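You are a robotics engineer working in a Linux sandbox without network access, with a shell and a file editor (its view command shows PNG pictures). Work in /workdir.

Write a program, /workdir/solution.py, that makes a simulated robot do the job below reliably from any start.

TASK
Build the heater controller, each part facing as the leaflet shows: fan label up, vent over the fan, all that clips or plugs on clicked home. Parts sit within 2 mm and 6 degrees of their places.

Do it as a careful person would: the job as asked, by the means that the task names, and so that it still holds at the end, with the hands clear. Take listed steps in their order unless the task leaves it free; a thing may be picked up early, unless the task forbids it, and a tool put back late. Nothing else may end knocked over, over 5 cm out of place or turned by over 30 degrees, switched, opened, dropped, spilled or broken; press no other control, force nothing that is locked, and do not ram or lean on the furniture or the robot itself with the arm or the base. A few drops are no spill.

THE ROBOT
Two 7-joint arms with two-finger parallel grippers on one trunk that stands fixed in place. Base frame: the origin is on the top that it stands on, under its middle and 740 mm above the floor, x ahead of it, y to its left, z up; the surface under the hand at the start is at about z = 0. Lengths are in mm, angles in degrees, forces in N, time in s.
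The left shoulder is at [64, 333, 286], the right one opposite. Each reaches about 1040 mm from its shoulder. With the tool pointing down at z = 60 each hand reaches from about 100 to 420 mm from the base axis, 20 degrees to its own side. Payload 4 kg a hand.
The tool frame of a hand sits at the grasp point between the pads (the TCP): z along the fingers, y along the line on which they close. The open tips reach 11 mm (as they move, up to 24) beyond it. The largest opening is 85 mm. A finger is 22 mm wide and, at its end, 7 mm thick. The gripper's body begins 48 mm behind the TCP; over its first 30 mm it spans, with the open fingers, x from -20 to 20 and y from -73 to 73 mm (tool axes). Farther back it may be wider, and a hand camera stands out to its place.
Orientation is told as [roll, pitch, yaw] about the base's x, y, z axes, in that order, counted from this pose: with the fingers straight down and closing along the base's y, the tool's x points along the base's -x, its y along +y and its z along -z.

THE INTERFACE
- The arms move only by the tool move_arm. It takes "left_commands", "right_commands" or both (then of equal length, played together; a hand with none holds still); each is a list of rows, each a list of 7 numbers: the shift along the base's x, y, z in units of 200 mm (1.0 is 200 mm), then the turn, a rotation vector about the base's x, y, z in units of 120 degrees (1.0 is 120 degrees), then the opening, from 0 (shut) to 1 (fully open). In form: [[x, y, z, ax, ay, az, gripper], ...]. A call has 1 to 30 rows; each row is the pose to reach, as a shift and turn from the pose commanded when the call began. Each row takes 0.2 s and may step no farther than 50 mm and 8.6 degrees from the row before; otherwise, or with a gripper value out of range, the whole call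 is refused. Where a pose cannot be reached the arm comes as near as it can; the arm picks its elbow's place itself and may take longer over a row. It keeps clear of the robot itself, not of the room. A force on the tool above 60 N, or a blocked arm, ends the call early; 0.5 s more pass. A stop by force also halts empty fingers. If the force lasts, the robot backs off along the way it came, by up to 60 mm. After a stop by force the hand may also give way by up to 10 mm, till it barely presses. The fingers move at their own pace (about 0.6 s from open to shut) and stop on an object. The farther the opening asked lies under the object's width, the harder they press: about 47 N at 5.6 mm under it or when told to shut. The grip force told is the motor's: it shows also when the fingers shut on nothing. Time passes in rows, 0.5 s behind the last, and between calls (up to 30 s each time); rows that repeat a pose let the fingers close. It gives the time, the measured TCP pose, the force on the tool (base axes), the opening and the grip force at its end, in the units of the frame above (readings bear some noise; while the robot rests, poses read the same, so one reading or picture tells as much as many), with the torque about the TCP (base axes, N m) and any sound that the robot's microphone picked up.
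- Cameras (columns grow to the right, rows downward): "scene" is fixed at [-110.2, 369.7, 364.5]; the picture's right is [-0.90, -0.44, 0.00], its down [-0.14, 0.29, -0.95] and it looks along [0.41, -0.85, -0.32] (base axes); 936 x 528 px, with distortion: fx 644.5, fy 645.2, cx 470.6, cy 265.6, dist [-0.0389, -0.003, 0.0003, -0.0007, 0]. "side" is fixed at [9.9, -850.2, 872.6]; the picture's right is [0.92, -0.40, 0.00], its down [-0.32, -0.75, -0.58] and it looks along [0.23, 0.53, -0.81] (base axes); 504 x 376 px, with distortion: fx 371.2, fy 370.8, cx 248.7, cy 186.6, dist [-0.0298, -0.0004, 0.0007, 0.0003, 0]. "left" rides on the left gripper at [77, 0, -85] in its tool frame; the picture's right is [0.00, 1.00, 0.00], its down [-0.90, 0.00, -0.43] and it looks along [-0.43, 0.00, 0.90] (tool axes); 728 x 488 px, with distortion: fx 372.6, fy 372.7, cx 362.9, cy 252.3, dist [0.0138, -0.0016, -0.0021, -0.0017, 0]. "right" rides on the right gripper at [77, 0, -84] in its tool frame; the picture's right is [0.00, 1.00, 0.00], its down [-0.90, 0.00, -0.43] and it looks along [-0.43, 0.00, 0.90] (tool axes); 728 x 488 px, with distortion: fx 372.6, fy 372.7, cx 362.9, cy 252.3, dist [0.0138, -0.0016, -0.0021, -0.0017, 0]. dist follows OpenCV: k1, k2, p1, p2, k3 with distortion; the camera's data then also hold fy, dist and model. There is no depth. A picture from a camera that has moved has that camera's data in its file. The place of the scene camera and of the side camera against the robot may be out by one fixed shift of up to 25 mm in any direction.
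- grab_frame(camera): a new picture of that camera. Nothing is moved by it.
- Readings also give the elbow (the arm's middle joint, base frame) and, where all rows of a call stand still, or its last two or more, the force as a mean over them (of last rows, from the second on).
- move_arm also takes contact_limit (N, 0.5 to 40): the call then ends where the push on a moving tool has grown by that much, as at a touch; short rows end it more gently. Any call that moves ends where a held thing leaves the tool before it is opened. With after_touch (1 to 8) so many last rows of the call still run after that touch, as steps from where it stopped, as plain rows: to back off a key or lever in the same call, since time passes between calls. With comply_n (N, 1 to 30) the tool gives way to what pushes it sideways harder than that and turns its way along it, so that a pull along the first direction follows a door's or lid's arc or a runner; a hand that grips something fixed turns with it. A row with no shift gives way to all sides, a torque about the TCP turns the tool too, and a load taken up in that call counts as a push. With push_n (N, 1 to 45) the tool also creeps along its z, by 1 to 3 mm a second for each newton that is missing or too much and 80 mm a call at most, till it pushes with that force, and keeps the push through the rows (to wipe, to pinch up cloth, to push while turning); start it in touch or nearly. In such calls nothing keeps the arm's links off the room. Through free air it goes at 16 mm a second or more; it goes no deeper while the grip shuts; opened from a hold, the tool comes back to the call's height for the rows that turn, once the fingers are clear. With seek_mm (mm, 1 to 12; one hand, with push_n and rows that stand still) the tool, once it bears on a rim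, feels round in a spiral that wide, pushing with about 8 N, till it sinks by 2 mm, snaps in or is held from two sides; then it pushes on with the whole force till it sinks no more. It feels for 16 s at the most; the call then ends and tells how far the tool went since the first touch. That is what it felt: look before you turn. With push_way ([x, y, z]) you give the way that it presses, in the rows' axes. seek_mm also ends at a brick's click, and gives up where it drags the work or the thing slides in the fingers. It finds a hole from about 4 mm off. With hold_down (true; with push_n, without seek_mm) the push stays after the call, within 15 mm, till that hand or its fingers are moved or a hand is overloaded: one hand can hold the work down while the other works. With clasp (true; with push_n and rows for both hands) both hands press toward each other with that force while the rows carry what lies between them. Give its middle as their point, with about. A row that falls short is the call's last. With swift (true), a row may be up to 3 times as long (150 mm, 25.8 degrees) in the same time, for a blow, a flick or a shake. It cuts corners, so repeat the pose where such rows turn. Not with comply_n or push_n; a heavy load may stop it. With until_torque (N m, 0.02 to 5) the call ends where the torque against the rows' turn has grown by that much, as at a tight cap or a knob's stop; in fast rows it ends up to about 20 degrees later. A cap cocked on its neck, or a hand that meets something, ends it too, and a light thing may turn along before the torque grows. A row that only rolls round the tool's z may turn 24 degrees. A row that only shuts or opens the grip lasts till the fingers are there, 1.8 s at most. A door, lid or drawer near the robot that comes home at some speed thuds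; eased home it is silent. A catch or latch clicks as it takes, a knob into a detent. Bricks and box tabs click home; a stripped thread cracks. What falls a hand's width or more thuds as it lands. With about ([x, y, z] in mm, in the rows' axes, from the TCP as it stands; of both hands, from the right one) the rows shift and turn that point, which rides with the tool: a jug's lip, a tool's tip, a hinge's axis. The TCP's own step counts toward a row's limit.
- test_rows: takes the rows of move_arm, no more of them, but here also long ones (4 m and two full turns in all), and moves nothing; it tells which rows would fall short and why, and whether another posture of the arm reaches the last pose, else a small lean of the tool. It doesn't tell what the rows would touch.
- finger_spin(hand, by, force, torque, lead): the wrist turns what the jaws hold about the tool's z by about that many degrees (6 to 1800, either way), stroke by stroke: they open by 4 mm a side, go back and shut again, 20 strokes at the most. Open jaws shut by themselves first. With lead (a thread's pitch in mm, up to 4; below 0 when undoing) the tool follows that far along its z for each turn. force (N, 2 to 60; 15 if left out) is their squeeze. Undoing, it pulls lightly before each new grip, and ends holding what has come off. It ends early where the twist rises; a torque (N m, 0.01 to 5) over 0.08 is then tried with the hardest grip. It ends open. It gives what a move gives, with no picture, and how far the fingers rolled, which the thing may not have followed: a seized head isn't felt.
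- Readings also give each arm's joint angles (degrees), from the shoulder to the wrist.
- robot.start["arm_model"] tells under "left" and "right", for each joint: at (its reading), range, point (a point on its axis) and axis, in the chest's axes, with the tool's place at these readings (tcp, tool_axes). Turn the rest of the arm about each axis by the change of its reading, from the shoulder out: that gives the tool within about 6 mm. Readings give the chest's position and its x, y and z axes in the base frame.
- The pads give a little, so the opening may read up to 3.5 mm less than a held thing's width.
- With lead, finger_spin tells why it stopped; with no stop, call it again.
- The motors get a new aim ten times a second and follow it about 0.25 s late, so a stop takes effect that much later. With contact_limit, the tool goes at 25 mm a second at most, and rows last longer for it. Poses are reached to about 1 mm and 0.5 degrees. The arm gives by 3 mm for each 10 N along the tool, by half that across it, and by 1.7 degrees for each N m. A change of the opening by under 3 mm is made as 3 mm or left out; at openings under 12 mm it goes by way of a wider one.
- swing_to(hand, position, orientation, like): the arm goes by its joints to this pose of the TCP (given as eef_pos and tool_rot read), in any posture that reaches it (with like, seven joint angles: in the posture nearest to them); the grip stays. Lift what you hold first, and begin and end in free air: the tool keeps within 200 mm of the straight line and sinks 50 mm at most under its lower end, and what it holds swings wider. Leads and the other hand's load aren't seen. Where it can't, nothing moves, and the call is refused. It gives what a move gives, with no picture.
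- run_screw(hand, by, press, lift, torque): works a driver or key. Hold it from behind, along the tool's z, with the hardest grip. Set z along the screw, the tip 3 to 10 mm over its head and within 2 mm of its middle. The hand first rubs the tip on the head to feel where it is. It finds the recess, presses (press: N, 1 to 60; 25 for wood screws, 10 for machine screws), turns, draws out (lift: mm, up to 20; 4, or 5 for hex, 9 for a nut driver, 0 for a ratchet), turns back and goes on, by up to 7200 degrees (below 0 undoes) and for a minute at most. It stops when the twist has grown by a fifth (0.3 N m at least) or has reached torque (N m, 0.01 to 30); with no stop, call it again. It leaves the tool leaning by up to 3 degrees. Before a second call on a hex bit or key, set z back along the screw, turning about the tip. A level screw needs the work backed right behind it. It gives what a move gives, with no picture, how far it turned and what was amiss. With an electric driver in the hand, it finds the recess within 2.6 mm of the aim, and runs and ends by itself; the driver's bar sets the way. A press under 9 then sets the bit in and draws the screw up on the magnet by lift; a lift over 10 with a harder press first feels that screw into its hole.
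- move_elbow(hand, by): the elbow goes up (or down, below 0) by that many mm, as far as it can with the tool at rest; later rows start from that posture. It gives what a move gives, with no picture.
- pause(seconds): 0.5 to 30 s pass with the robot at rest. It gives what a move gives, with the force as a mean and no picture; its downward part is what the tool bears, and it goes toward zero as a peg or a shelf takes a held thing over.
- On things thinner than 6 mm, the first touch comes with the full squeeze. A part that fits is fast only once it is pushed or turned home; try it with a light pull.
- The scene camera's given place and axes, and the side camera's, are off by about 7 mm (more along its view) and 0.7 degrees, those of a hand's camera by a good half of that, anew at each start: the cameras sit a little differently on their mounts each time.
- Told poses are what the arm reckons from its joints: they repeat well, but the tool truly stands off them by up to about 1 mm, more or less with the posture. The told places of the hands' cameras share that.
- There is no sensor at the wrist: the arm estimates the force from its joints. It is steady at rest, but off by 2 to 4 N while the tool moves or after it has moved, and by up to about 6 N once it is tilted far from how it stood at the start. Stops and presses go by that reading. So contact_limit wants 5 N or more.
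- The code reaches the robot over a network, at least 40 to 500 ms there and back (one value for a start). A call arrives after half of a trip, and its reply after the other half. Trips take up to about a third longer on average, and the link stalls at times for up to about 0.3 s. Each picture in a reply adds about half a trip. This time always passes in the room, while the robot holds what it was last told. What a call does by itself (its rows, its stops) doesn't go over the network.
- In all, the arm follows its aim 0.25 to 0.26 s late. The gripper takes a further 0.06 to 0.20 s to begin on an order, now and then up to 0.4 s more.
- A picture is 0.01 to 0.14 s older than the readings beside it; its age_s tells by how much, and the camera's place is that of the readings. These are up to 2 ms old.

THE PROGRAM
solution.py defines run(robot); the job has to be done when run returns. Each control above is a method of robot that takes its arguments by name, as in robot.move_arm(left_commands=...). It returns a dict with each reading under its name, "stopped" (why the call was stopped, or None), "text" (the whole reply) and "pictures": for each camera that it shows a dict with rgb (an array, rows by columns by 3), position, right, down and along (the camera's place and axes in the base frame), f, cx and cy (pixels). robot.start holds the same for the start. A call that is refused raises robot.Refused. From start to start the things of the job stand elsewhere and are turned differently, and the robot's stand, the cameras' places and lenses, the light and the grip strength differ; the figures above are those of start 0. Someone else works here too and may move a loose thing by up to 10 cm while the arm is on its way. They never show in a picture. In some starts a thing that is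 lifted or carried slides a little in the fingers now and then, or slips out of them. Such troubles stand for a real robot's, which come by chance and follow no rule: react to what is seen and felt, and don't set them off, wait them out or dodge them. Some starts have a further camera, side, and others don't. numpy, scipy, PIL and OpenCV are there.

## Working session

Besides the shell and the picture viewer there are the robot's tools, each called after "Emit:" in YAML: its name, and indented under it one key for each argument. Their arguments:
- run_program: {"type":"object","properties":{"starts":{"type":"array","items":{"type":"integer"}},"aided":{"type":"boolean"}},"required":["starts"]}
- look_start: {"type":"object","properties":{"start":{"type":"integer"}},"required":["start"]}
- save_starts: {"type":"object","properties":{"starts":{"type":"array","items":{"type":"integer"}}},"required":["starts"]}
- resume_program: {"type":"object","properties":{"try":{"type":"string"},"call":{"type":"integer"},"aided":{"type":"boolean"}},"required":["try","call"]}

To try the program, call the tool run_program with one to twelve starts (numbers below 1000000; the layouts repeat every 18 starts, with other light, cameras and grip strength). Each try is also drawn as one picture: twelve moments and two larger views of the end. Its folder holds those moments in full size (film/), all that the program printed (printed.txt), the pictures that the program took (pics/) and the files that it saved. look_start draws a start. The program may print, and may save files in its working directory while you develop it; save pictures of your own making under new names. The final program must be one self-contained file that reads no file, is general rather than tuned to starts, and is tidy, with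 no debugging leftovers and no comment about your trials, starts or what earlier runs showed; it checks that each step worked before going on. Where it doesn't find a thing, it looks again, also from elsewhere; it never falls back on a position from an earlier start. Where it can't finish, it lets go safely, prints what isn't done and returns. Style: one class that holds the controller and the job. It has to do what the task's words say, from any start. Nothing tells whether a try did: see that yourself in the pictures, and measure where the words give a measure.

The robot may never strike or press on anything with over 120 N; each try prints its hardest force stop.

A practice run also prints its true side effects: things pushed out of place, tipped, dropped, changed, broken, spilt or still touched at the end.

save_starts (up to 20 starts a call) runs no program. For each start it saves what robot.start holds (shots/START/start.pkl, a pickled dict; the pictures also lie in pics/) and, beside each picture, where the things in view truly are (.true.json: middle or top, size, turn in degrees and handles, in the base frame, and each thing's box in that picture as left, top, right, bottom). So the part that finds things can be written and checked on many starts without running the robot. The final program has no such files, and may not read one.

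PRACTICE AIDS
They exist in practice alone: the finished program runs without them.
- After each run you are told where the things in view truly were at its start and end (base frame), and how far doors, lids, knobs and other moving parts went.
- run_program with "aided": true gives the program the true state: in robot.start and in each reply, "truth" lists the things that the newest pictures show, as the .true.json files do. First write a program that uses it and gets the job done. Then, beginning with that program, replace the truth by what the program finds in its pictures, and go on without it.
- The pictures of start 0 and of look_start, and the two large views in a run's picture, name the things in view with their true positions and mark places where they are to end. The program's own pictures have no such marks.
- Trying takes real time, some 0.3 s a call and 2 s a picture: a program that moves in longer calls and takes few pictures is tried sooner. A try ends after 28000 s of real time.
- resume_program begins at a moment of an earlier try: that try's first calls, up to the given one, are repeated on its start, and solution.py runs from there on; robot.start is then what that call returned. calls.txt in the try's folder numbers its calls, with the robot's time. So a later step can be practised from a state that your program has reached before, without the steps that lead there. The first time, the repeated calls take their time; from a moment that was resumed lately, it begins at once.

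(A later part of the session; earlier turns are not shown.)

```bash
cd /workdir && sed -n 1,420p dev/p_job.py
```

```text
# ---------------------------------------------------------------- the job

HANDS = ('left', 'right')
SEAT_TILTS = (0, 6, -6, 12, -12, 18, -18, 25, -25, 32, -32)
PICK_TILTS = SEAT_TILTS + (39, -39, 45, -45, 51, 57)
CRAMPED = (np.inf, 3.0, 1.2, 0.3, 0.0)
LOOK_HEIGHT, HOVER = 45.0, 38.0
KIT_RADIUS = 470.0
# Stretched farther from its shoulder, an arm gives up before it presses firmly.
FIRM_REACH = 580.0
WITH_HEIGHT = np.eye(6)[[0, 1, 2, 5]]
# Where to aim, along and across the fingers, when a part does not go in at once.
PROBES = [(0, 0), (0.9, 0), (-0.9, 0), (0, 0.9), (0, -0.9), (1.8, 0), (-1.8, 0)]
# Forces: a part rests in its seat; it is stuck on the rim; the fingers still hold it; the firmest press.
SEATED, STUCK, HELD, FIRM = 9.0, 16.0, 26.0, 49.0


class Builder:
    """Builds the heater controller. A step that goes wrong raises RuntimeError."""

    def __init__(self, robot):
        self.robot, self.state = robot, robot.start
        self.grip = dict.fromkeys(HANDS, 85.0)
        self.mount = {hand: inverse(self.tool(hand)) @ told_camera(robot.start['pictures'][hand]) for hand in HANDS}
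        self.white = dict.fromkeys(HANDS)
        self.parked = set()
        self.things, self.fixtures = [], []
        self.last_seen, self.refuted = {}, []
        self.failed, self.dead_ends, self.blocked, self.reviewed = [], [], 0, False
        self.ground = self.on_bench = self.held = None

    # ---- moving

    def tool(self, hand):
        R = Rotation.from_euler('xyz', self.state[hand + '_tool_rot'], degrees=True).as_matrix()
        return pose(R, self.state[hand + '_eef_pos']) @ DOWN

    def force(self, hand):
        return np.array(self.state[hand + '_force'], float)

    def rows(self, hand, poses):
        start, rows, last = self.tool(hand), [], np.zeros(3)
        for P in poses:
            vector = rotation_vector(P @ inverse(start))
            other_way = vector * (1 - 360 / max(np.linalg.norm(vector), 1e-9))
            last = min((vector, other_way), key=lambda v, last=last: np.linalg.norm(v - last))
            rows.append([*((P[:3, 3] - start[:3, 3]) / 200).tolist(), *(last / 120).tolist(), self.grip[hand] / 85])
        return {hand + '_commands': rows}

    def play(self, hand, poses, **options):
        """Move through poses; tells whether nothing stopped the arm."""
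        self.parked.discard(hand)
        poses = [P for ends in zip([self.tool(hand)] + poses, poses) for P in line(*ends, 48)]
        for first in range(0, len(poses), 20):
            self.state = self.robot.move_arm(**self.rows(hand, poses[first:first + 20]), **options)
            if self.state['stopped']:
                return False
        return True

    def follow(self, hand, poses, **options):
        """Move through poses that have to be reached."""
        for _ in range(2):
            if not self.play(hand, poses, **options):
                raise RuntimeError(f'the {hand} arm was stopped: {self.state["stopped"]}')
            distance, angle = apart(self.tool(hand), poses[-1])
            if distance < 3 and angle < 2:
                return
            if distance > 20 or angle > 7:
                break
            poses = poses[-1:] * 2
        raise RuntimeError(f'the {hand} arm fell short')

    def glide(self, hand, goal, exact=False, **options):
        """Move straight to a pose; if exact, take out what error is left."""
        self.follow(hand, line(self.tool(hand), goal) + [goal] * 2 * exact, **options)
        for _ in range(3 * exact):
            if np.linalg.norm((self.tool(hand) - goal)[:2, 3]) > 0.35 or apart(self.tool(hand), goal)[1] > 0.3:
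                self.follow(hand, [goal] * 3)

    def set_grip(self, hand, opening):
        self.grip[hand] = float(np.clip(opening, 0, 85))
        self.play(hand, [self.tool(hand)] * 3)

    def from_other_arm(self, hand, P):
        """How far a hand at P is from the other arm as that stands."""
        other = HANDS[hand == 'left']
        joints = [SHOULDERS[other], self.state[other + '_elbow'], *apply(self.tool(other), [(0, 0, -WRIST), (0, 0, 0)])]
        middles = np.concatenate([np.linspace(*ends, 12) for ends in zip(joints, joints[1:])])
        radii = np.repeat([60, 60, 125], 12)
        return (cdist(apply(P, hand_points(50)[::4]), middles[2:]) - radii[2:]).min()

    def can_follow(self, hand, poses):
        if min(self.from_other_arm(hand, P) for P in poses) < min(0, self.from_other_arm(hand, self.tool(hand)) - 5):
            return False
        picks = np.unique(np.linspace(0, len(poses) - 1, 30).round().astype(int))
        try:
            reply = self.robot.test_rows(**self.rows(hand, [poses[k] for k in picks]))
        except self.robot.Refused:
            return False
        return hand + ' hand would fall short' not in reply

    def scene(self, *without):
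        """The known things that stand somewhere, as models with their poses."""
        return [(t.kind.solids, t.T) for t in self.things if not any(t is other for other in without)] + self.fixtures

    def maps(self, *without):
        return terrain(self.ground, self.scene(*without) + [(POSTS, np.eye(4))])

    def ways_to(self, hand, goal, opening):
        points = hand_points(round(max(self.state[hand + '_finger_gap'], opening)))
        if self.held and self.held.hand == hand:
            points = np.r_[points, apply(self.held.T, part_points(self.held.name))]
        return routes(hand, self.tool(hand), goal, points, self.maps())

    def has_drifted(self, hand):
        """Whether an elbow is no longer over the line from the shoulder to the wrist."""
        aside = turn('z', heading(wrist_of(hand, self.tool(hand))[0]))[:3, 1]
        return (abs(aside @ (self.state[hand + '_elbow'] - SHOULDERS[hand])) > 70
                or abs(self.state[hand + '_joint angles'][2]) > 45)

    def raise_elbow(self, hand):
        if self.has_drifted(hand):
            self.state = self.robot.move_elbow(hand=hand, by=150)

    def is_twisted(self, hand):
        joints = self.state[hand + '_joint angles']
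        return joints[1] < 0 or abs(joints[2]) > 75 or abs(joints[4]) > 115

    def untwist(self, hand):
        """Swing an arm, high over the bench, into its usual posture with no joint turned round."""
        self.park(HANDS[hand == 'left'])
        start, maps = self.tool(hand), self.maps()
        self.play(hand, line(start, shift(z=max(0, 330 - start[2, 3])) @ start))
        spots = [(azimuth, round_shoulder(hand, radius, azimuth, 350))
                 for azimuth in range(-90, 91, 15) for radius in (430, 370)]
        spots = [(azimuth, position) for azimuth, position in spots if room(maps, position + RING * (280, 280, 0))
                 and self.from_other_arm(hand, stance(position, azimuth + 180)) > 80]
        for azimuth, position in sorted(spots, key=lambda spot: np.linalg.norm(spot[1] - start[:3, 3]))[:8]:
            try:
                self.state = self.robot.swing_to(
                    hand=hand, position=position.tolist(), orientation=[0, 0, wrap(azimuth + 180)],
                    like=[azimuth * (1 if hand == 'right' else -1), 18, 0, 78, 0, 84, 0])
                return
            except self.robot.Refused:
                continue

    def try_travel(self, hand, goal, opening=None):
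        """Go to a pose over whatever stands in the way, if the arm can; tells whether it did."""
        poses = next((way for way in islice(self.ways_to(hand, goal, opening or 0), 6) if self.can_follow(hand, way)), None)
        if not poses:
            return False
        if opening is not None:
            self.grip[hand] = opening
        while poses:
            count = 6 if self.has_drifted(hand) else 20
            self.follow(hand, poses[:count])
            self.raise_elbow(hand)
            poses = poses[count:]
        return True

    def travel(self, hand, goal, opening=None):
        if not self.try_travel(hand, goal, opening):
            raise RuntimeError(f'there is no free way for the {hand} hand')

    def park(self, hand):
        """Take an arm as far out of the other's way as the room allows."""
        roll = np.clip(wrist_of(hand, self.tool(hand))[1], -90, 90)
        for azimuth in () if hand in self.parked else (90, 65, 40, 15, -10, -25, -40, -55):
            azimuth *= 1 if hand == 'left' else -1
            if any(self.try_travel(hand, stance(round_shoulder(hand, radius, azimuth, z), azimuth + 180 + roll))
                   for radius, z in ((460, 230), (380, 230), (400, 345), (320, 200))):
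                break
        self.parked.add(hand)

    def push(self, hand, goal, entry, force):
        """Feel the way down to a pose, press till a snap, a force or the arm's limit, and take the load off again.
        Gives the height that is left, whether it snapped, and whether it is stuck on the rim."""
        start, rest = self.tool(hand)[:3, 3], self.force(hand)
        asked, load, height = np.zeros(3), np.zeros(3), start[2] - goal[2, 3]
        touch, snapped, stuck = -np.inf, False, False
        while not snapped and height > -4 and load[2] < (STUCK if stuck else force) and asked[2] > -entry - 70:
            free = load[2] < 3 and 2 < height < entry - 2.5
            step = np.append(0.1 * load[:2] * (np.hypot(*load[:2]) > 3), -min(height + 1, 8) if free else -2.2)
            if not self.play(hand, [shift(*step) @ self.tool(hand)]):
                if load[2] > HELD:
                    return height, self.heard_snap(), False
                raise RuntimeError(f'the {hand} arm was stopped: {self.state["stopped"]}')
            asked += step
            load, height = self.force(hand) - rest, self.tool(hand)[2, 3] - goal[2, 3]
            touch = max(touch, height) if load[2] > 2.5 else -np.inf
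            snapped = self.heard_snap()
            stuck = not snapped and height > entry - 1.8 > 0 and touch - height < 1.2
            self.trace('step', height, load, self.state.get('heard'))
        lag = asked - (self.tool(hand)[:3, 3] - start)
        self.play(hand, line(self.tool(hand), shift(*-lag) @ self.tool(hand), 6))
        self.trace('pushed', hand, goal, rest)
        return height, snapped or self.heard_snap(), stuck

    def heard_snap(self):
        return any(sound in str(self.state.get('heard')) for sound in ('snap', 'click'))

    # ---- seeing

    def look(self, hand):
        self.state = self.robot.pause(seconds=0.5)
        picture = self.robot.grab_frame(camera=hand)['pictures'][hand]
        view = make_view(picture, self.tool(hand) @ self.mount[hand], self.white[hand])
        view.hand, view.tool, view.gap = hand, self.tool(hand), self.state[hand + '_finger_gap']
        view.blind = [(POSTS, np.eye(4)), (np.r_[finger_solids(view.gap), KNUCKLES], view.tool)]
        if self.held:
            view.blind.append((self.held.kind.solids, self.tool(self.held.hand) @ self.held.T))
        self.white[hand] = view.white
        return view

    def survey(self):
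        """Look all round with both hands, find the parts, and learn the cameras and the ground."""
        views = []
        for hand in HANDS:
            start = self.tool(hand)
            out = start[:3, 3] - SHOULDERS[hand]
            self.glide(hand, pose(start[:3, :3], round_shoulder(hand, np.clip(np.hypot(*out[:2]), 370, 430), heading(out), 370)))
        for hand in HANDS:
            start = self.tool(hand)
            side = np.copysign(1, self.state[hand + '_joint angles'][6] * (1 if hand == 'right' else -1))
            for roll in range(145, -146, -58):
                self.glide(hand, stance(start[:3, 3], heading(wrist_of(hand, start)[0]) + 180 + side * roll))
                views.append(self.look(hand))
        # Close neighbours are told apart only once the cameras are known, so this is done twice.
        for _ in range(2):
            self.take_stock(sight_things(views, KINDS))
            for hand in HANDS:
                self.mount[hand] = adjust(self.things, [v for v in views if v.hand == hand], self.mount[hand])
        self.ground, self.on_bench = foreign_heights(views, self.scene())

    def take_stock(self, found):
        """Keep the likeliest things of each kind, as many as the job needs."""
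        self.things = [t for t in found if t.name == 'base'][:1]
        found = sorted((t for t in found if self.credit(t) > 0.45), key=self.credit, reverse=True)
        self.things = [t for name, kind in KINDS.items() for t in [t for t in found if t.name == name][:kind.count]]
        for thing in self.things:
            thing.doubtful = self.credit(thing) < 0.52
        self.trace('extra', found)

    def credit(self, thing):
        """How much a sighting counts: less far from the base, where other work lies, or if it was false before."""
        middle = middle_of(thing.kind.solids, thing.T)
        far = max([np.linalg.norm(middle - base.T[:3, 3]) - KIT_RADIUS for base in self.known('base')] + [0])
        if np.linalg.norm(middle[:2] - self.last_seen.get(thing.name, np.full(3, np.inf))[:2]) < 150:
            far = 0
        refuted = sum(name == thing.name and np.linalg.norm(middle - place) < 25 for name, place in self.refuted)
        return thing.score - min(far / 200, 0.3) - (refuted > 1)

    def known(self, name):
        return [t for t in self.things if t.name == name]

    def loose(self, name):
        return [t for t in self.things if t.name == name and not t.seat]

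    def seated(self, name=None):
        return [t for t in self.things if t.seat and name in (None, t.name)]

    def forget(self, thing):
        self.things = [t for t in self.things if t is not thing]
        self.last_seen[thing.name] = thing.T[:3, 3]

    def is_on_work(self, thing):
        base = self.seated('base')[0]
        middle = apply(inverse(base.T), middle_of(thing.kind.solids, thing.T))
        return (np.abs(middle) < bounds(base.kind.solids)[1])[:2].all()

    def assembly(self):
        """What is built so far, as one model in the frame of the controller's base."""
        frame = inverse(self.seated('base')[0].T)
        return np.concatenate([t.kind.solids + np.r_[(frame @ t.T)[:3, 3], np.zeros(5)] for t in self.seated()])

    def move_assembly(self, T):
        motion = T @ np.linalg.inv(self.seated('base')[0].T)
        for thing in self.seated():
            thing.T = motion @ thing.T

    def refit(self, thing, view):
        """Measure a loose part near where it is expected; tells whether it is there."""
        free = ON_BENCH[:2] if thing.kind.turns == ROUND and abs(thing.T[2, 2]) > 0.9 else ON_BENCH
        score, T = locate(view, thing.kind.solids, thing.T, self.scene(thing), free)
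        self.trace('refit', thing.name, view, thing.kind.solids, thing.T, T, self.scene(thing), score)
        there = score > (0.2 if thing.inspected else 0.4)
        if there:
            thing.T = T
        return there

    def refit_assembly(self, view, host='base'):
        """Measure what is built, and then the host of the next part; tells whether it is there."""
        solids, base, others = self.assembly(), self.seated('base')[0], self.scene(*self.seated())
        score, T = locate(view, solids, base.T, others)
        raised, _ = refine([view], solids, T, others, (2.5, 2), WITH_HEIGHT)
        self.trace('refit', 'assembly', view, solids, base.T, raised, others, score)
        if score < (0.26 if np.less(apart(T, base.T), 2.5).all() else 0.4):
            return False
        self.move_assembly(raised if abs(raised[2, 3]) < 2 else T)
        for thing in self.seated(host) if host != 'base' else ():
            T, quality = refine([view], thing.kind.solids, thing.T, self.scene(thing), (2.5, 2))
            self.trace('refit', host, view, thing.kind.solids, thing.T, T, self.scene(thing), quality)
            if quality > 0.4 and apart(T, thing.T)[0] < 1.2:
                thing.T = T
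        return True

    def is_foreign(self, point):
        i, j = cells(point)
        return self.ground[i, j] > 0 or not self.on_bench[i // 4, j // 4]

    def notice(self, view):
        """Take note of parts that lie where none was known; tells whether there are any."""
        names = [name for name, kind in KINDS.items() if len(self.seated(name)) < kind.count]
        found = [t for t in sight_things([view], names, self.scene(), True, self.is_foreign) if self.credit(t) > 0.5]
        self.things += found
        self.trace('noticed', found, view)
        return bool(found)

    def look_at(self, point, height, used):
        """A picture of a place from above, with the hand turned unlike the used yaws; or None."""
        choices = []
        for hand in [self.held.hand] if self.held else HANDS:
            for yaw in range(0, 360, 20):
                for back in (30, 90, 150) if all(abs(wrap(yaw - other)) > 70 for other in used) else ():
                    P = stance((*point[:2], height), yaw) @ shift(back)
                    cost = (strain(hand, P) + back / 60 + 2 * (hand in self.parked) + 5 * self.is_twisted(hand)
                            + abs(wrist_of(hand, P)[1] - wrist_of(hand, self.tool(hand))[1]) / 200)
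                    choices.append((cost, hand, yaw, P))
        maps = self.maps()
        choices = [c for c in choices if np.isfinite(c[0]) and room(maps, apply(c[3], hand_points(85)), 12) > 2]
        for _, hand, yaw, P in sorted(choices, key=lambda c: c[0])[:8]:
            self.park(HANDS[hand == 'left'])
            if self.try_travel(hand, P, None if self.held else 85.0):
                used.append(yaw)
                return self.look(hand)
        return None

    def views_round(self, point, height):
        """Pictures of a place from several sides, and then of the bench ever farther from it."""
        spots = grid_points(4)[self.on_bench & (self.ground[2::4, 2::4] == 0)]
        spots = spots[np.min([np.linalg.norm((spots - s)[:, :2], axis=1) for s in SHOULDERS.values()], axis=0) < 750]
        spots = spots[np.linalg.norm(spots - point, axis=1).argsort()]
        for count in (3,) + (2,) * 14:
            used = []
            for _ in range(count):
                view = self.look_at(point, height, used)
                if view:
                    yield view
            spots = spots[np.linalg.norm((spots - point)[:, :2], axis=1) > 0.9 * height]
            if not len(spots):
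                break
            point, height = spots[0], max(height, 240)

    def inspect(self, thing):
        """Look at a doubtful part from three sides, and settle how it lies or forget it; tells whether it is there."""
        solids, used = thing.kind.solids, []
        middle = middle_of(solids, thing.T)
        height = middle[2] + 75 + size_of(solids).max() / 2
        views = [self.look_at(middle, height + lift, used) for lift in (0, 0, 0, 70, 70) if len(used) < 3]
        views = [view for view in views if view]
        score, T = identify(views, thing.name, thing.T, self.scene(thing)) if views else (0, None)
        self.trace('inspected', thing, views, score, T)
        if score > 0.42:
            thing.T, thing.doubtful, thing.inspected = T, False, True
            self.ground = cleared(self.ground, views, solids, T)
        else:
            self.things = [t for t in self.things if t is not thing]
            self.refuted.append((thing.name, middle))
            if thing.name not in self.last_seen:
                self.ground = terrain(self.ground, [(solids, thing.T)])[0]
        return score > 0.42

    def search(self, name):
        """Look for one more part of a kind, first where one was last."""
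        count = len(self.known(name))
        start = self.last_seen.get(name, np.mean([t.T[:3, 3] for t in self.things], axis=0))
        for view in self.views_round(start, 150 + size_of(KINDS[name].solids).max() / 2):
            self.notice(view)
            for thing in self.known(name)[count:]:
                self.inspect(thing)
            if len(self.known(name)) > count:
                return
            scene = self.scene()
            for thing in sight_things([view], [name], scene, True)[:2] + sight_by_colour(view, name, scene)[:3]:
                if self.credit(thing) > (0.52 if self.is_foreign(thing.T[:3, 3]) else 0.3):
                    self.trace('noticed', [thing], view)
                    self.things.append(thing)
                    if self.inspect(thing):
                        return
        raise RuntimeError(f'no {name} is to be seen')

    def measure_assembly(self, view, host='base'):
        if not self.refit_assembly(view, host):
            self.search_assembly()
            raise RuntimeError('the base was not where it had been')

    def search_assembly(self):
        model, base = SimpleNamespace(solids=self.assembly()), self.seated('base')[0]
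        others = self.scene(*self.seated())
        for view in self.views_round(base.T[:3, 3], 280):
            if self.refit_assembly(view):
                return
            for middle, area in blobs(view, ~view.bench & ~hidden(view, view.blind + others)):
                score, T = recognise(view, model, middle, area, rests('base'), (), others)
                if score > 0.45:
                    self.move_assembly(T)
                    return
        raise RuntimeError('the base is not to be seen')

    def trace(self, *_):
        pass

    # ---- planning

    @staticmethod
    def options(candidates, maps, caution=1.0):
        """Those of these grasps for which there is room, each with a hand that reaches it, cheapest first."""
        found = []
```

```bash
cd /workdir && sed -n 420,810p dev/p_job.py
```

```text
        found = []
        for way in candidates:
            strains = [max(strain(hand, way.P), strain(hand, shift(z=OVER_PARTS) @ way.P)) for hand in HANDS]
            if np.isfinite(min(strains)):
                cost = (caution * CRAMPED[room(maps, apply(way.P, grasp_points(way.width, way.spare)))]
                        + abs(way.tilt) / 40 + abs(way.offset) / 10)
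                found += [SimpleNamespace(hand=hand, cost=cost + s, **vars(way))
                          for hand, s in zip(HANDS, strains) if np.isfinite(cost + s)]
        return sorted(found, key=lambda o: o.cost)

    def seat_pose(self, thing, seat):
        return self.seated(thing.kind.host)[0].T @ shift(*seat)

    def plans(self, thing, seat):
        """Ways to take a part to its seat, or to a free spot from where it can go there."""
        kind, maps = thing.kind, self.maps(thing)
        ends = self.options(grasps(kind, self.seat_pose(thing, seat), SEAT_TILTS), maps, 0.35)
        if not ends:
            return []
        plans = []
        for take in self.options(grasps(kind, thing.T, PICK_TILTS), maps):
            cost = take.cost + 0.5 * (take.hand in self.parked)
            if thing.T[2, 2] > 0.82 and not (thing.name == 'hood' and thing.T[2, 3] > 1):
                for end in ends:
                    spin = end.direction - take.direction
                    if ((end.hand, end.tilt, end.offset) == (take.hand, take.tilt, take.offset)
                            and spin * kind.turns % 360 == 0):
                        turning = abs(wrist_of(end.hand, end.P)[1] - wrist_of(take.hand, take.P)[1]) / 400
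                        plans.append(SimpleNamespace(
                            thing=thing, take=take, goal=end.P, spin=spin,
                            cost=cost + end.cost + abs(take.tilt) / 8 + turning + 0.8 * (thing.name in LYING and spin != 0)))
            for roll, up in rolls(take, thing.T):
                wobble = bool(roll) * np.abs(up[:2]) @ size_of(kind.solids)[:2] / 10
                plans.append(SimpleNamespace(
                    thing=thing, take=take, goal=None, roll=roll, then=ends[0],
                    cost=cost + ends[0].cost + 5 * (2 - up[2]) + wobble + abs(take.tilt + roll - 6) / 40))
        return plans

    def plans_aside(self, thing):
        """Ways to take a part, gripped anyhow and even from under the trunk's plate, to a free spot."""
        candidates = grasps(thing.kind, thing.T, SEAT_TILTS) if thing.name in WIDE else rough_grasps(thing.kind, thing.T)
        maps = terrain(self.ground, self.scene(thing) + [(POSTS[:-1], np.eye(4))])
        return [SimpleNamespace(thing=thing, take=take, goal=None, roll=0, then=None, cost=take.cost)
                for take in self.options(filter(clears_plate, candidates), maps)]

    def free_spots(self, held, tilt, start, maps, then=None):
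        """Tool poses that set a part down where there is room to take it again, best first."""
        solids, hand = held.kind.solids, held.hand
        points, heights = grid_points(4), maps[0][2::4, 2::4]
        size = np.linalg.norm(size_of(solids)) / 2
        clear, wide = (4 * CELL * cv2.distanceTransform((self.on_bench & (heights < limit)).astype(np.uint8),
                                                        cv2.DIST_L2, 5) - size for limit in (1, 70))
        merit = np.minimum(clear, 55) / 8 + np.minimum(wide, 150) / 40
        for user, P in [(hand, start)] + ([(then.hand, then.P)] if then else []):
            out = (points - SHOULDERS[user]).transpose(2, 0, 1)
            merit -= (np.linalg.norm(points - P[:3, 3], axis=2) / 300 + behind_pole(user, out) / 2
                      + np.maximum(np.abs(np.hypot(*out[:2]) - 470) - 140, 0) / 8)
        merit[clear < 12 - 0.3 * size] = -np.inf
        found = [(np.inf, None)]
        for _ in range(10):
            spot = np.unravel_index(merit.argmax(), merit.shape)
            for yaw in range(0, 360, 20):
                P = stance((0, 0, 0), yaw, tilt)
                P = shift(*(points[spot] - middle_of(solids, P @ held.T))[:2]) @ touching_down(P, held)
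                cost = (strain(hand, P) + CRAMPED[room(maps, apply(P, grasp_points(held.width)))] - merit[spot]
                        + abs(wrist_of(hand, P)[1] - wrist_of(hand, start)[1]) / 200)
                if cost >= found[-1][0] or room(maps, apply(shift(z=2) @ P @ held.T, part_points(held.name))) < 4:
                    continue
                if any(apart(U, P @ held.T)[0] < 50 and apart(nearest_alike(held.kind, U, P @ held.T), P @ held.T)[1] < 35
                       for U in self.dead_ends + ([start @ held.T] if then else [])):
                    continue
                if (P @ held.T)[2, 2] < 0.9:
                    cost += min((o.cost for o in self.options(grasps(held.kind, P @ held.T, (-39, 51)), maps)
                                 if any(roll for roll, _ in rolls(o, P @ held.T))), default=np.inf)
                found = sorted(found + [(cost, P)], key=lambda f: f[0])[:8]
            merit[np.linalg.norm(points - points[spot], axis=2) < 40] = -np.inf
        return [P for cost, P in found if np.isfinite(cost)]

    def choose(self, plans):
        """The cheapest of these plans that an arm can really carry out; or None."""
        failed = list(self.failed)
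        for plan in sorted(plans, key=lambda p: p.cost):
            thing, take, hand = plan.thing, plan.take, plan.take.hand
            plan.direct = plan.goal is not None
            ends = [take.P] + [plan.goal] * plan.direct
            if len(failed) > 30 or any(
                    (hand, len(ends)) == (other, len(tried)) and all(np.less(apart(A, B), 25).all() for A, B in zip(ends, tried))
                    for other, tried in failed):
                continue
            failed.append((hand, ends))
            maps = self.maps(thing)
            plan.held = SimpleNamespace(name=thing.name, kind=thing.kind, hand=hand, width=take.width,
                                        T=inverse(take.P) @ thing.T)
            overhung = not room(maps, apply(take.P, grasp_points(take.width, take.spare)))
            plan.way_out = -80 * take.P[:3, 2] if overhung else np.array([0, 0, LOOK_HEIGHT])
            hover = shift(*plan.way_out) @ take.P
            way = next(self.ways_to(hand, hover, take.width + take.spare), None)
            if not way:
                continue
            goals = [plan.goal] if plan.direct else self.free_spots(plan.held, take.tilt + plan.roll, take.P, maps, plan.then)
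            load = np.r_[hand_points(round(take.width)), apply(plan.held.T, part_points(thing.name))]
            for k, goal in enumerate(goals[:5]):
                carry = next(routes(hand, hover, shift(z=HOVER) @ goal, load, maps), None)
                if carry:
                    self.park(HANDS[hand == 'left'])
                    if self.can_follow(hand, way + [take.P] * 4 + carry + [goal] * 4):
                        plan.ends, plan.goal, plan.spots = ends, goal, goals[k:]
                        return plan
        return None

    # ---- handling

    def pick(self, plan):
        """Look at the part from close by, and take it if all is as the plan has it."""
        thing, take, held, hand = plan.thing, plan.take, plan.held, plan.take.hand
        self.travel(hand, shift(*plan.way_out) @ take.P, take.width + take.spare)
        view = self.look(hand)
        there = self.refit(thing, view)
        if not there:
            self.forget(thing)
        P = thing.T @ inverse(held.T)
        if self.notice(view) or not there or np.greater(apart(P, take.P), 7).any():
            return False
        self.glide(hand, shift(*0.55 * plan.way_out) @ P)
        self.glide(hand, P, exact=True, contact_limit=15)
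        off = inverse(self.tool(hand)) @ P
        held.T = twist(np.r_[off[:3, 3], rotation_vector(off)] * [1, 0, 1, 0, 1, 0]) @ held.T
        self.set_grip(hand, 0)
        if thing.name == 'board' and thing.T[2, 3] > 6 and 'board' not in self.last_seen:
            self.fixtures.append((BOARD_REST, thing.T))
        self.forget(thing)
        self.held, held.origin = held, [P] * bool(apply(thing.T, corners(thing.kind.solids))[:, 2].min() < 1)
        if not self.is_gripped():
            raise RuntimeError('the fingers did not close on it')
        self.glide(hand, shift(*plan.way_out) @ P)
        return True

    def is_gripped(self):
        return -4.5 < self.state[self.held.hand + '_finger_gap'] - self.held.width < 1.5

    def check_hold(self, view):
        """See that the part is still as the fingers took it."""
        if not self.is_gripped():
            raise RuntimeError('it is no longer in the fingers')
        expected = view.tool @ self.held.T
        T, quality = fit_in_hand(view, self.held.kind.solids, expected, self.scene())
        slide = (T - expected)[:3, 3] @ view.tool[:3, 0]
        self.trace('held', view, T, quality, slide)
        if not -2.4 < slide < 1.5 or quality < 0.22:
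            raise RuntimeError('it has slid in the fingers')

    def let_go(self, T, **notes):
        """Open the fingers from a part that stands at T, and rise."""
        held, self.held = self.held, None
        self.things.append(part(held.name, T, hand=held.hand, tool=inverse(T) @ self.tool(held.hand), **notes))
        self.set_grip(held.hand, held.width + SPARE - 2)
        self.glide(held.hand, shift(z=LOOK_HEIGHT) @ self.tool(held.hand))

    def set_down(self, goals, doubtful):
        """Put the held part on the bench, at the first of these tool poses that the arm reaches."""
        held, solids = self.held, self.held.kind.solids
        goal = next((P for P in goals if self.try_travel(held.hand, shift(z=HOVER) @ P)), None)
        if goal is None:
            raise RuntimeError('there is no free spot for it')
        view = self.look(held.hand)
        self.trace('staged', view)
        if self.notice(view) or not self.is_gripped():
            raise RuntimeError('something lies near the free spot')
        self.glide(held.hand, shift(z=7) @ touching_down(goal, held))
        self.push(held.hand, touching_down(goal, held), 0, 5)
        T = self.tool(held.hand) @ held.T
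        self.let_go(resting(solids, squared(T), *middle_of(solids, T)[:2]), doubtful=doubtful)

    def insert(self, plan, seat):
        held, hand, kind = self.held, self.held.hand, self.held.kind
        self.travel(hand, shift(z=HOVER) @ plan.goal)
        for along, across in PROBES:
            view = self.look(hand)
            self.check_hold(view)
            if held.name != 'hood':
                self.measure_assembly(view, kind.host)
            goal = self.seat_pose(held, seat) @ turn('z', plan.spin) @ inverse(held.T)
            goal = shift(*(turn('z', yaw_of(goal))[:2, :2] @ (along, across))) @ goal
            self.glide(hand, shift(z=kind.entry + 8) @ goal, contact_limit=15)
            self.glide(hand, shift(z=kind.entry + 2.5) @ goal, exact=True)
            self.trace('aim', hand, goal)
            height, snapped, stuck = self.push(hand, goal, kind.entry, HELD if kind.snaps else SEATED)
            if height < -3.5 and not snapped:
                raise RuntimeError('it has missed its seat')
            if not stuck and (kind.snaps or height < 3.5):
                return self.let_go(self.seat_pose(held, seat), seat=seat, clicked=snapped)
            self.glide(hand, shift(z=kind.entry + 14) @ goal)
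        raise RuntimeError('it does not go in')

    def reach_top(self, thing, used):
        """Bring shut fingers over a seated part, clear of its neighbours and unlike the used ways.
        Gives the way, with the tool's pose on the part told in the part's frame; or None."""
        def cost(way):
            stretch = max(0, np.linalg.norm((way.P[:3, 3] - SHOULDERS[way.hand])[:2]) - FIRM_REACH)
            return (way.cost + abs(way.tilt) / 15 + apart(way.P, self.tool(way.hand))[1] / 150
                    + 3 * (way.hand != thing.hand) + len(used) * stretch / 8)

        sunk = shift(z=-2.5) @ thing.T
        maps = terrain(self.ground, self.scene(thing) + [(POSTS, np.eye(4)), (thing.kind.solids, shift(z=-1.5) @ sunk)])
        ways = [way for way in self.options(presses(thing.kind, sunk, SEAT_TILTS), maps, 0.35)
                if (way.hand, way.direction) not in used]
        for way in sorted(ways, key=cost)[:16]:
            self.park(HANDS[way.hand == 'left'])
            self.set_grip(way.hand, 0)
            if self.try_travel(way.hand, shift(z=HOVER) @ way.P):
                used.append((way.hand, way.direction))
                way.P = inverse(sunk) @ way.P
                return way
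        return None

    def press_home(self, thing):
        """Press on a part with shut fingers till it snaps, or twice harder than any catch needs."""
        hand, used, height, firm = thing.hand, [], None, 0
        while len(used) < 4 and firm < 2 and not thing.clicked:
            way = self.reach_top(thing, used)
            if way is None:
                break
            if way.hand != hand:
                hand = way.hand
                self.measure_assembly(self.look(hand))
            goal = thing.T @ way.P
            self.glide(hand, shift(z=18) @ goal)
            self.glide(hand, shift(z=6) @ goal, exact=True, contact_limit=15)
            height, thing.clicked, _ = self.push(hand, goal, 8, FIRM)
            firm += not self.state['stopped']
            self.glide(hand, shift(z=HOVER) @ goal)
        if height is None:
            raise RuntimeError('there is no way to press it home')
        if not thing.clicked and abs(height + 1) > 2:
            thing.T, thing.seat, thing.doubtful = shift(z=height) @ thing.T, None, True
            raise RuntimeError('it does not go home')

    def sits_right(self, thing, view):
        solids, others = thing.kind.solids, self.scene(thing)
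        T, quality = refine([view], solids, thing.T, others, (6, 3, 2),
                            ON_BENCH[:2] if thing.kind.turns == ROUND else ON_BENCH, True)
        score = agreement(view, solids, T, others)
        self.trace('seated', thing, view, T, quality, score)
        if thing.name in POCKETED:
            return min(score, quality) > 0.35 and np.less(apart(T, thing.T), (1.4, 3.5)).all()
        return score > 0.35 and np.less(apart(T, thing.T), (3.5, 7)).all()

    def secure(self, thing):
        """See that a part that was put in sits in its seat, and press it home."""
        above = shift(z=LOOK_HEIGHT) @ thing.T @ thing.tool
        if apart(self.tool(thing.hand), above)[0] > 5:
            self.park(HANDS[thing.hand == 'left'])
            self.travel(thing.hand, above, 40.0)
        view = self.look(thing.hand)
        self.measure_assembly(view)
        if not self.sits_right(thing, view) and not thing.clicked:
            self.forget(thing)
            raise RuntimeError('it is not in its seat')
        if thing.kind.snaps and not thing.clicked:
            self.press_home(thing)
        thing.checked = True

    def review(self, view):
        """Tell whether the parts in the pockets still sit right; one that does not show needs a look of its own."""
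        pocketed = [t for t in self.seated() if t.name in POCKETED and not self.reviewed]
        for thing in pocketed:
            shown = share_seen(view, thing.kind.solids, thing.T, self.scene(thing)) > 0.4
            thing.checked = shown and self.sits_right(thing, view)
        self.reviewed = True
        return all(thing.checked for thing in pocketed)

    def recover(self):
        """After trouble: rise, and put down what is still held or note where it was lost."""
        held = self.held
        if held and not self.is_gripped():
            self.held, self.reviewed, self.last_seen[held.name] = None, False, self.tool(held.hand)[:3, 3]
            self.set_grip(held.hand, max(self.state[held.hand + '_finger_gap'] + 4, held.width + 4))
        for hand in HANDS:
            if self.tool(hand)[2, 3] < 100:
                self.play(hand, line(self.tool(hand), shift(z=40) @ self.tool(hand)))
            self.raise_elbow(hand)
        if self.held:
            start = self.tool(held.hand)
            upright = squared(start @ held.T) @ inverse(held.T)
            self.set_down(self.free_spots(held, tilt_of(upright), start, self.maps()) + held.origin, doubtful=True)

    def bring(self, name, seat):
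        """Take a part to its seat, or one step nearer to that."""
        for hand in filter(self.is_twisted, HANDS):
            self.untwist(hand)
        for thing in self.loose(name):
            if thing.doubtful:
                self.inspect(thing)
        if len(self.known(name)) < KINDS[name].count:
            self.search(name)
        # A part that has fallen onto the work goes first, before others hem it in.
        things = [t for t in self.loose(name) if self.is_on_work(t)] or self.loose(name)
        plan = self.choose(p for thing in things for p in self.plans(thing, seat)) or self.make_room(things)
        hand = plan.take.hand
        self.trace('plan', plan)
        if name == 'hood' and plan.direct:
            # The hood will hide the base and all that is on it from the camera.
            self.travel(hand, shift(z=HOVER) @ plan.goal, 85.0)
            view = self.look(hand)
            self.measure_assembly(view)
            if not self.review(view):
                return None
        self.failed.append((hand, plan.ends))
        if not self.pick(plan):
            return self.failed.pop()
        if plan.direct:
            return self.insert(plan, seat)
        if not plan.roll:
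            self.dead_ends.append(plan.thing.T)
        return self.set_down(plan.spots, doubtful=plan.roll != 0 and name not in LYING)

    def make_room(self, things):
        """Where there is no way to bring any of these parts: give a plan that moves one or a neighbour aside,
        or, every other time, start afresh with both arms and with what is doubtful."""
        self.failed, self.blocked = [], self.blocked + 1
        if self.blocked % 2:
            loose = [t for t in self.things if not t.seat and not t.doubtful]
            own = np.concatenate([apply(t.T, part_points(t.name)) for t in things])
            gaps = [cdist(apply(t.T, part_points(t.name)), own).min() for t in loose]
            for gap, thing in sorted(zip(gaps, loose), key=lambda pair: pair[0]):
                plan = gap < 40 and self.choose(self.plans_aside(thing))
                if plan:
                    return plan
        for hand in HANDS:
            self.untwist(hand)
        for thing in things + [t for t in self.things if t.doubtful]:
            self.inspect(thing)
        raise RuntimeError('there is no way to take it there')

    def open_seats(self):
        """The seats that are still to be filled, in the leaflet's order."""
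        return [(name, seat) for name, kind in KINDS.items() for seat in kind.seats
                if not any(t.seat == seat and t.checked for t in self.seated(name))]

    def fit(self, name, seat):
        """Work on a seat till it is filled or an earlier one needs attention."""
        trouble, troubles = None, []
        self.failed, self.dead_ends, self.blocked = [], [], 0
        for _ in range(30):
            try:
                if trouble:
                    self.recover()
                    trouble = None
                placed = [t for t in self.seated(name) if t.seat == seat]
                self.secure(placed[0]) if placed else self.bring(name, seat)
                if self.open_seats()[:1] != [(name, seat)]:
                    return
            except (RuntimeError, ValueError, self.robot.Refused) as error:
                trouble = str(error)
                self.trace('TROUBLE', error)
                troubles.append(trouble)
                if troubles.count(trouble) > 4:
                    break
        raise RuntimeError(f'the {name}: {trouble or "it keeps getting away"}')

    def build(self):
        self.survey()
        if not self.known('base'):
            self.search('base')
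        self.known('base')[0].seat = (0, 0, 0)
        while self.open_seats():
            self.fit(*self.open_seats()[0])

    def stand_back(self):
        """Put down what is still held, and take both hands clear."""
        for step in (self.recover, self.release, lambda: self.park('left'), lambda: self.park('right')):
            with suppress(RuntimeError, ValueError, self.robot.Refused):
                step()

    def release(self):
        """Lower a part for which no free spot was found onto what is under it, and let go."""
        if self.held:
            start = self.tool(self.held.hand)
            self.play(self.held.hand, line(start, touching_down(start, self.held)), contact_limit=6)
            self.let_go(self.tool(self.held.hand) @ self.held.T)


def run(robot):
    builder = Builder(robot)
    try:
        builder.build()
    except (RuntimeError, ValueError, robot.Refused) as error:
        print(f'Stopped: {error}. Not fitted: {", ".join(name for name, _ in builder.open_seats())}.')
    builder.stand_back()
```

```bash
cd /workdir && cat dev/tail.py && cat dev/sum.py && awk 'length>120{print FILENAME": "FNR": "length}' dev/p_*.py && cat dev/dry.py | head -80
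```

```text
RESUME=None
LIMIT=7500
DROPS={}
import os, pickle, traceback, time as _time, builtins
np.set_printoptions(suppress=True, precision=2, linewidth=200)
_log=open('log.txt','w')
def log(*a): builtins.print(*a,file=_log,flush=True)
print=log
def _draw(v,solids,T,others,size=420,pad=25,shaded=False):
    c=project(v,apply(T,corners(solids))); lo=np.clip(c.min(0)-pad,0,v.size-20).astype(int); hi=np.clip(c.max(0)+pad,lo+19,v.size).astype(int)
    s=size/max(hi-lo)
    im=cv2.resize(np.clip(v.rgb[lo[1]:hi[1],lo[0]:hi[0]],0,255).astype(np.uint8),None,fx=s,fy=s,interpolation=cv2.INTER_CUBIC)
    try:
        e=predict_edges(v,solids,T,others,seen_shades(v,solids,T,others) if shaded else SHADES); at=project(v,apply(T,e.points)); match_edges(e,T,2.5); er=edge_error(e,T)
        for p,w,r in zip(at,e.weight,er):
            q=(p-lo+.5)*s-.5; cv2.circle(im,(int(q[0]*16),int(q[1]*16)),16,(0,255,255) if w>.5 and abs(r)<.7 else (255,0,255),-1,cv2.LINE_AA,4)
    except Exception: pass
    return im
def x6(D): return np.r_[D[:3,3],rotation_vector(D)]
class Spy:
    def __init__(s,r): s.r=r; s.start=r.start; s.Refused=r.Refused; s.n=0; s.pic=None; s.fails=0
    def __getattr__(s,k):
        f=getattr(s.r,k)
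        def g(**kw):
            if _time.time()-T0>LIMIT: raise TimeoutError('dev limit')
            s.n+=1; r=f(**kw)
            if k=='move_elbow': log(f'   elbow {kw["hand"]} t={r["t"]}',r[kw['hand']+'_joint angles'])
            if k=='grab_frame': s.pic=r['pictures'][kw['camera']]
            if k=='test_rows' and 'fall short' in ' '.join(r):
                s.fails=getattr(s,'fails',0)+1
                if s.fails<12: log('   test_rows:',r['text'][:200].replace('\n',' ').replace('(1 is at the shoulder)',''))
            if k=='move_arm':
                h='left' if 'left_commands' in kw else 'right'; o={a:b for a,b in kw.items() if 'commands' not in a}
                extra={a:b for a,b in r.items() if not a.startswith(('left','right','chest')) and a not in('text','pictures','stopped','t','truth')}
                extra.pop('heard',0) if getattr(s,'quiet',0) else 0
                if r['stopped'] or extra or 'push_n' in o or 'out of reach' in r['text']:
                    log(f'   #{s.n} t={r["t"]}',o,r[h+'_eef_pos'],'F',r[h+'_force'],'gap',r[h+'_finger_gap'],'STOP:',str(r['stopped'])[:110],extra.get('heard',''),('SHORT',r[h+'_joint angles']) if 'out of reach' in r['text'] else '')
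            return r
        return g
def slim(t): return SimpleNamespace(**{k:v for k,v in vars(t).items() if k not in('kind','sightings')})
class Dev(Builder):
    k=0; steps=[]; done=0; skip=0
    def look(self,hand):
        v=super().look(hand); Dev.k+=1; v.k=Dev.k
        p=dict(self.robot.pic); p['rgb']=cv2.imencode('.png',p['rgb'])[1]
        pickle.dump(dict(pic=p,state={k:x for k,x in self.state.items() if k not in('pictures','arm_model')},hand=hand,mount=self.mount,white=v.white,fixtures=self.fixtures,
            things=[(t.name,t.T,t.seat) for t in self.things],held=self.held and (self.held.name,self.held.T,self.held.width)),open(f'v{v.k:03d}.pkl','wb'))
        return v
    def survey(self):
        if RESUME:
            d=pickle.load(open(RESUME,'rb')); self.ground,self.on_bench=pickle.load(open(os.path.dirname(RESUME)+'/ground.pkl','rb')); vars(self).update(d)
            for t in self.things: t.kind=KINDS[t.name]
        else:
            super().survey()
            log('survey',' '.join(f'{t.name[:3]}{t.score:.2f}'+'?'*int(t.doubtful) for t in self.things)); log({h:x6(inverse(twist(np.r_[77,0,-84.5,-19.983,-20.003,88.43]))@m) for h,m in self.mount.items()})
        pickle.dump((self.ground,self.on_bench),open('ground.pkl','wb'))
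    if RESUME:
        def __init__(self,robot):
            self.robot,self.state=robot,robot.pause(seconds=.5); self.held=None
    def fit(self,name,seat):
        d={k:v for k,v in vars(self).items() if k not in('robot','state','ground','on_bench','things')}; d['things']=[slim(t) for t in self.things]
        pickle.dump(d,open(f's{self.robot.n:04d}.pkl','wb')); log(f'== {name} #{self.robot.n} t={self.state["t"]} real={_time.time()-T0:.0f}')
        try: super().fit(name,seat)
        except RuntimeError as e:
            if not DROPS: raise
            log('GAVE UP Error',e); Dev.given.append((name,seat)); self.stand_back()
    given=[]
    def open_seats(self): return [s for s in super().open_seats() if s not in Dev.given]
    def untwist(self,hand):
        q=self.state[hand+'_joint angles']; super().untwist(hand); log('  UNTWIST',hand,q,self.state[hand+'_joint angles'])
    def follow(self,hand,poses,**o):
        h=self.held
        if h and DROPS.get(h.name) and len(poses)>7 and not o and not getattr(self,'nodrop',0):
            DROPS[h.name]-=1; k=int(RNG.integers(3,min(len(poses)-1,16))); kw=self.rows(hand,poses[:k+2])
            for r in kw[hand+'_commands'][k-1:]: r[6]=min(1,(h.width+12)/85)
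            self.state=self.robot.move_arm(**kw); self.play(hand,[self.tool(hand)]*4); log(f'  INJECT left the tool row {k}/{len(poses)}',self.tool(hand)[:3,3].round()); raise RuntimeError('injected')
        return super().follow(hand,poses,**o)
    def recover(self):
        self.nodrop=1
        try: super().recover()
        finally: self.nodrop=0
    def push(self,*a):
        self.robot.quiet=1
        try: return super().push(*a)
        finally: self.robot.quiet=0
    def save(self,tag,v,solids,T,others): cv2.imwrite(f'o{v.k:03d}_{tag}.png',_draw(v,solids,T,others,shaded=tag in('held','seated'))[...,::-1])
    def trace(self,what,*a):
        if what=='refit':
            name,v,solids,T0,T,others,s=a; log(f'  v{v.k} refit {name} s={s:.2f} d',T[:3,3]-T0[:3,3],round(float(rotation_vector(T@inverse(T0))[2]),2),'z',T[2,3].round(2)); self.save(name,v,solids,T,others)
        elif what=='plan':
            p=a[0]; t=p.take; log(f' PLAN #{self.robot.n} {p.thing.name} {t.hand} dir={t.direction} tilt={t.tilt} cost={p.cost:.1f}','direct spin %d'%p.spin if p.direct else 'stage roll %d'%p.roll,t.P[:3,3].round(),'->',p.goal[:3,3].round())
        elif what=='noticed':
            for t in a[0]: log(f'  v{a[1].k} NOTICED {t.name} {t.score:.2f}',t.T[:3,3].round(),'up',t.T[2,:3].round(1)); self.save('noticed',a[1],t.kind.solids,t.T,self.scene(t))
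        elif what=='inspected':
            th,vs,sc,T=a; vs=[v for v in vs if v]; log(f'  v{Dev.k} INSPECT {th.name} {sc:.2f} views {len(vs)}',*(() if T is None else (T[:3,3].round(),'up',T[2,:3].round(2),'was',th.T[2,:3].round(1))))
            for v in vs: self.save('insp',v,th.kind.solids,T,self.scene(th))
        elif what=='held':
            v=SimpleNamespace(**vars(a[0])); v.blind=v.blind[:-1]; log(f'  v{v.k} held {self.held.name} slide={a[3]:.1f} q={a[2]:.2f} gap',v.gap); self.save('held',v,self.held.kind.solids,a[1],self.scene())
        elif what=='staged':
            v=SimpleNamespace(**vars(a[0])); T0=v.tool@self.held.T; T,q=fit_in_hand(v,self.held.kind.solids,T0,self.scene()); v.blind=v.blind[:-1]
            log(f'  v{v.k} staged {self.held.name} slide={(T-T0)[:3,3]@v.tool[:3,0]:.1f} q={q:.2f} gap',v.gap); self.save('held',v,self.held.kind.solids,T0,self.scene())
        elif what=='seated':
            th,v,T,q,s=a; log(f'  v{v.k} seated {th.name} q={q:.2f} a={s:.2f}',T[:3,3]-th.T[:3,3],round(float(rotation_vector(T@inverse(th.T))[2]),1)); self.save('seated',v,th.kind.solids,T,self.scene(th))
        elif what=='aim': Dev.steps=[str((self.tool(a[0])-a[1])[:2,3])]
        elif what=='step':
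            h,f,heard=a; Dev.steps.append(f'{h:.1f}:{f[2]:.0f}'+('' if np.hypot(*f[:2])<4 else f'({f[0]:.0f},{f[1]:.0f})')+(f'<{heard}>' if heard else ''))
        elif what=='pushed':
            h,g,rest=a; log('  push',*Dev.steps,'| left',(self.tool(h)-g)[:3,3],(self.force(h)-rest).round()); Dev.steps=[]
        elif what=='extra': log('  runners-up',' '.join(f'{t.name[:3]}{t.score:.2f}@{np.linalg.norm(t.T[:2,3]-self.known("base")[0].T[:2,3]):.0f}' for t in a[0] if t.score>.42 and not any(t is o for o in self.things)))
        elif what=='TROUBLE' and not isinstance(a[0],RuntimeError): log('  TROUBLE',traceback.format_exc())
        else: log(' ',what,*a)
T0=_time.time()
def run(robot):
    b=Dev(Spy(robot))
    global RNG; RNG=np.random.default_rng(int(abs(robot.start['left_eef_pos'][0]*10)))
    try: b.build()
    except Exception: log(traceback.format_exc())
    try: b.stand_back()
    except Exception: log(traceback.format_exc())
    log('END t',b.state['t'],'real',round(_time.time()-T0),'calls',b.robot.n)
import sys,glob,re
for d in sorted(glob.glob(f'/workdir/runs/{sys.argv[1]}_*'),key=lambda d:int(re.findall(r'\d+',d)[-1])):
    out=[]; 
    for l in open(d+'/log.txt'):
        if l.startswith('=='): out.append(' '+l[3:6])
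        elif 'PLAN' in l and 'stage' in l: out.append('>')
        elif l.startswith('  push'): out.append('!' if 'snap' in l or 'click' in l else '.')
        elif 'TROUBLE' in l and ('injected' in l or 'left the tool' in l): pass
        elif 'TROUBLE' in l: out.append('[T:'+l.strip()[8:].replace('the ','').replace('it ','')[:46]+']')
        elif 'left the tool' in l: out.append('[DROP]')
        elif 'NOTICED' in l: out.append('[N:'+' '.join(l.split()[0:1]+l.split()[2:4])+']')
        elif 'INSPECT' in l: out.append('[I:'+' '.join(l.split()[0:1]+l.split()[2:4])+']')
        elif 'UNTWIST' in l: out.append('U')
        elif 'SHORT' in l: out.append('[short]')
        elif l.startswith('   elbow'): pass
        elif l.startswith('END') or 'Error' in l and not l.startswith(' '): out.append(' '+l.strip()[:90])
    s=''.join(out); s=re.sub(r'v\d+ ','',s); out=[re.sub(r'(.{12,}?)\1{2,}',lambda m:m.group(1)+'{x%d}'%(len(m.group(0))//len(m.group(1))),s[:6000])]
    print(d.split('_')[-1],''.join(out)[:int(sys.argv[2]) if len(sys.argv)>2 else 900])
dev/p_find.py: 274: 124
dev/p_find.py: 277: 126
dev/p_find.py: 293: 125
dev/p_find.py: 298: 122
dev/p_hand.py: 36: 121
dev/p_hand.py: 320: 125
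dev/p_job.py: 151: 124
dev/p_job.py: 223: 129
dev/p_job.py: 450: 125
dev/p_job.py: 460: 121
dev/p_job.py: 488: 122
dev/p_job.py: 506: 129
dev/p_job.py: 519: 126
import sys,pickle,time,os
exec(''.join(open('dev/p_%s.py'%n).read() for n in ('head','parts','vision','find','hand','job')))
np.set_printoptions(suppress=True,precision=1)
class Fake:
    class Refused(Exception): pass
    def __init__(s,st): s.start=dict(st); s.st=dict(s.start); s.rows=0
    def test_rows(s,**k): return {}
    def move_arm(s,**k):
        h='left' if 'left_commands' in k else 'right'; rows=np.array(k[h+'_commands']); s.rows+=len(rows)+3
        R=Rotation.from_rotvec(np.r_[[[0,0,0]],rows[:,3:6]]*120,degrees=True)
        assert np.degrees((R[1:]*R[:-1].inv()).magnitude()).max()<8.6 and np.linalg.norm(np.diff(np.r_[[[0,0,0]],rows[:,:3]],axis=0),axis=1).max()<.25
        st=dict(s.st); st[h+'_eef_pos']=np.array(st[h+'_eef_pos'])+rows[-1,:3]*200
        st[h+'_tool_rot']=(R[-1]*Rotation.from_euler('xyz',st[h+'_tool_rot'],degrees=True)).as_euler('xyz',degrees=True); st[h+'_finger_gap']=rows[-1,6]*85; st['stopped']=None
        s.st=st; return st
class Dry(Builder):
    def survey(s):
        s.ground,free,th=pickle.load(open(f'/tmp/world{s.n}.pkl','rb')); s.on_bench=free
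        for h in HANDS: T=s.tool(h); s.follow(h,line(T,stance(T[:3,3],heading(wrist_of(h,T)[0])+300)))
        s.things=[part(n,T) for n,T in th]
    def look(s,h): return None
    def refit(s,*a): return True
    def refit_assembly(s,*a): return True
    def notice(s,*a): return False
    def is_gripped(s): return True
    def secure(s,t):
        if t.kind.snaps and os.environ.get('PRESS'):
            s.set_grip(t.hand,0); u=[]
            for _ in range(2):
                g=s.reach_top(t,u); print('P'+('NONE' if g is None else '%s%d/%d'%(g.hand[0],g.tilt,np.linalg.norm((t.T[:3,3]-SHOULDERS[g.hand])[:2]))),end=' ')
        t.checked=True
    def review(s,v): return True
    def is_twisted(s,h): return False
    def make_room(s,n): raise RuntimeError('no way')
    def raise_elbow(s,*a): pass
    def check_hold(s,*a): pass
    def push(s,hand,goal,*a): s.glide(hand,goal); return 0,True,False
    def park(s,h):
        was=h in s.parked; super().park(h)
        if not was: print(f'[{h[0]}{heading(s.tool(h)[:3,3]-SHOULDERS[h]):.0f}]',end=' ')
    def trace(s,w,*a):
        if w=='TROUBLE': raise KeyError(a[0])
        if w=='plan':
            p=a[0]; print(f"{p.thing.name[:3]}:{p.take.hand[0]}{p.take.tilt or ''}{'' if p.direct else '>%d'%p.roll}({p.cost:.0f})",end=' ')
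import os
if os.environ.get('DBG'):
    def choose(s,plans):
        plans=sorted(plans,key=lambda p:p.cost); r=Builder.choose(s,plans)
        if r and r.thing.name==os.environ['DBG']:
            print('\n  at',r.thing.T[:3,3].round(),'axis',round(heading(r.thing.T[:3,2])),'up',r.thing.T[2,:3].round(),'rank',[p is r for p in plans].index(True),'flips',[(p.take.hand[0],p.take.direction,p.take.tilt,round(p.cost,1),len(getattr(p,'spots',[0]*99))) for p in plans if getattr(p,'roll',0)][:6],'->',(r.goal@r.held.T)[:3,3].round(),round(heading((r.goal@r.held.T)[:3,2])),end=' ')
        return r
    Dry.choose=choose
for n in map(int,sys.argv[1:]):
    t=time.time(); b=Dry(Fake(pickle.load(open(f'shots/{n}/start.pkl','rb')))); b.n=n; print(n,end=': ')
    try: b.build()
    except KeyError as e:
        print('FAIL',e); things,seat=b.last; th=things[0]
        ends=b.options(th.kind,b.seat_pose(th,seat),SEAT_TILTS,b.maps(th)); print('  seat',b.seat_pose(th,seat)[:3,3],[(o.hand[0],o.direction,o.tilt,round(o.cost,1)) for o in ends[:6]])
        for th in things: print('  ',th.T[:3,3],round(heading(th.T[:3,2])),[(o.hand[0],o.direction,o.tilt,round(o.cost,1)) for o in b.options(th.kind,th.T,PICK_TILTS,b.maps(th)) if th.T[2,2]>.9 or abs(o.tilt)>35][:8])
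    print(' sim',round(b.robot.rows*.2),'real',round(time.time()-t))
```

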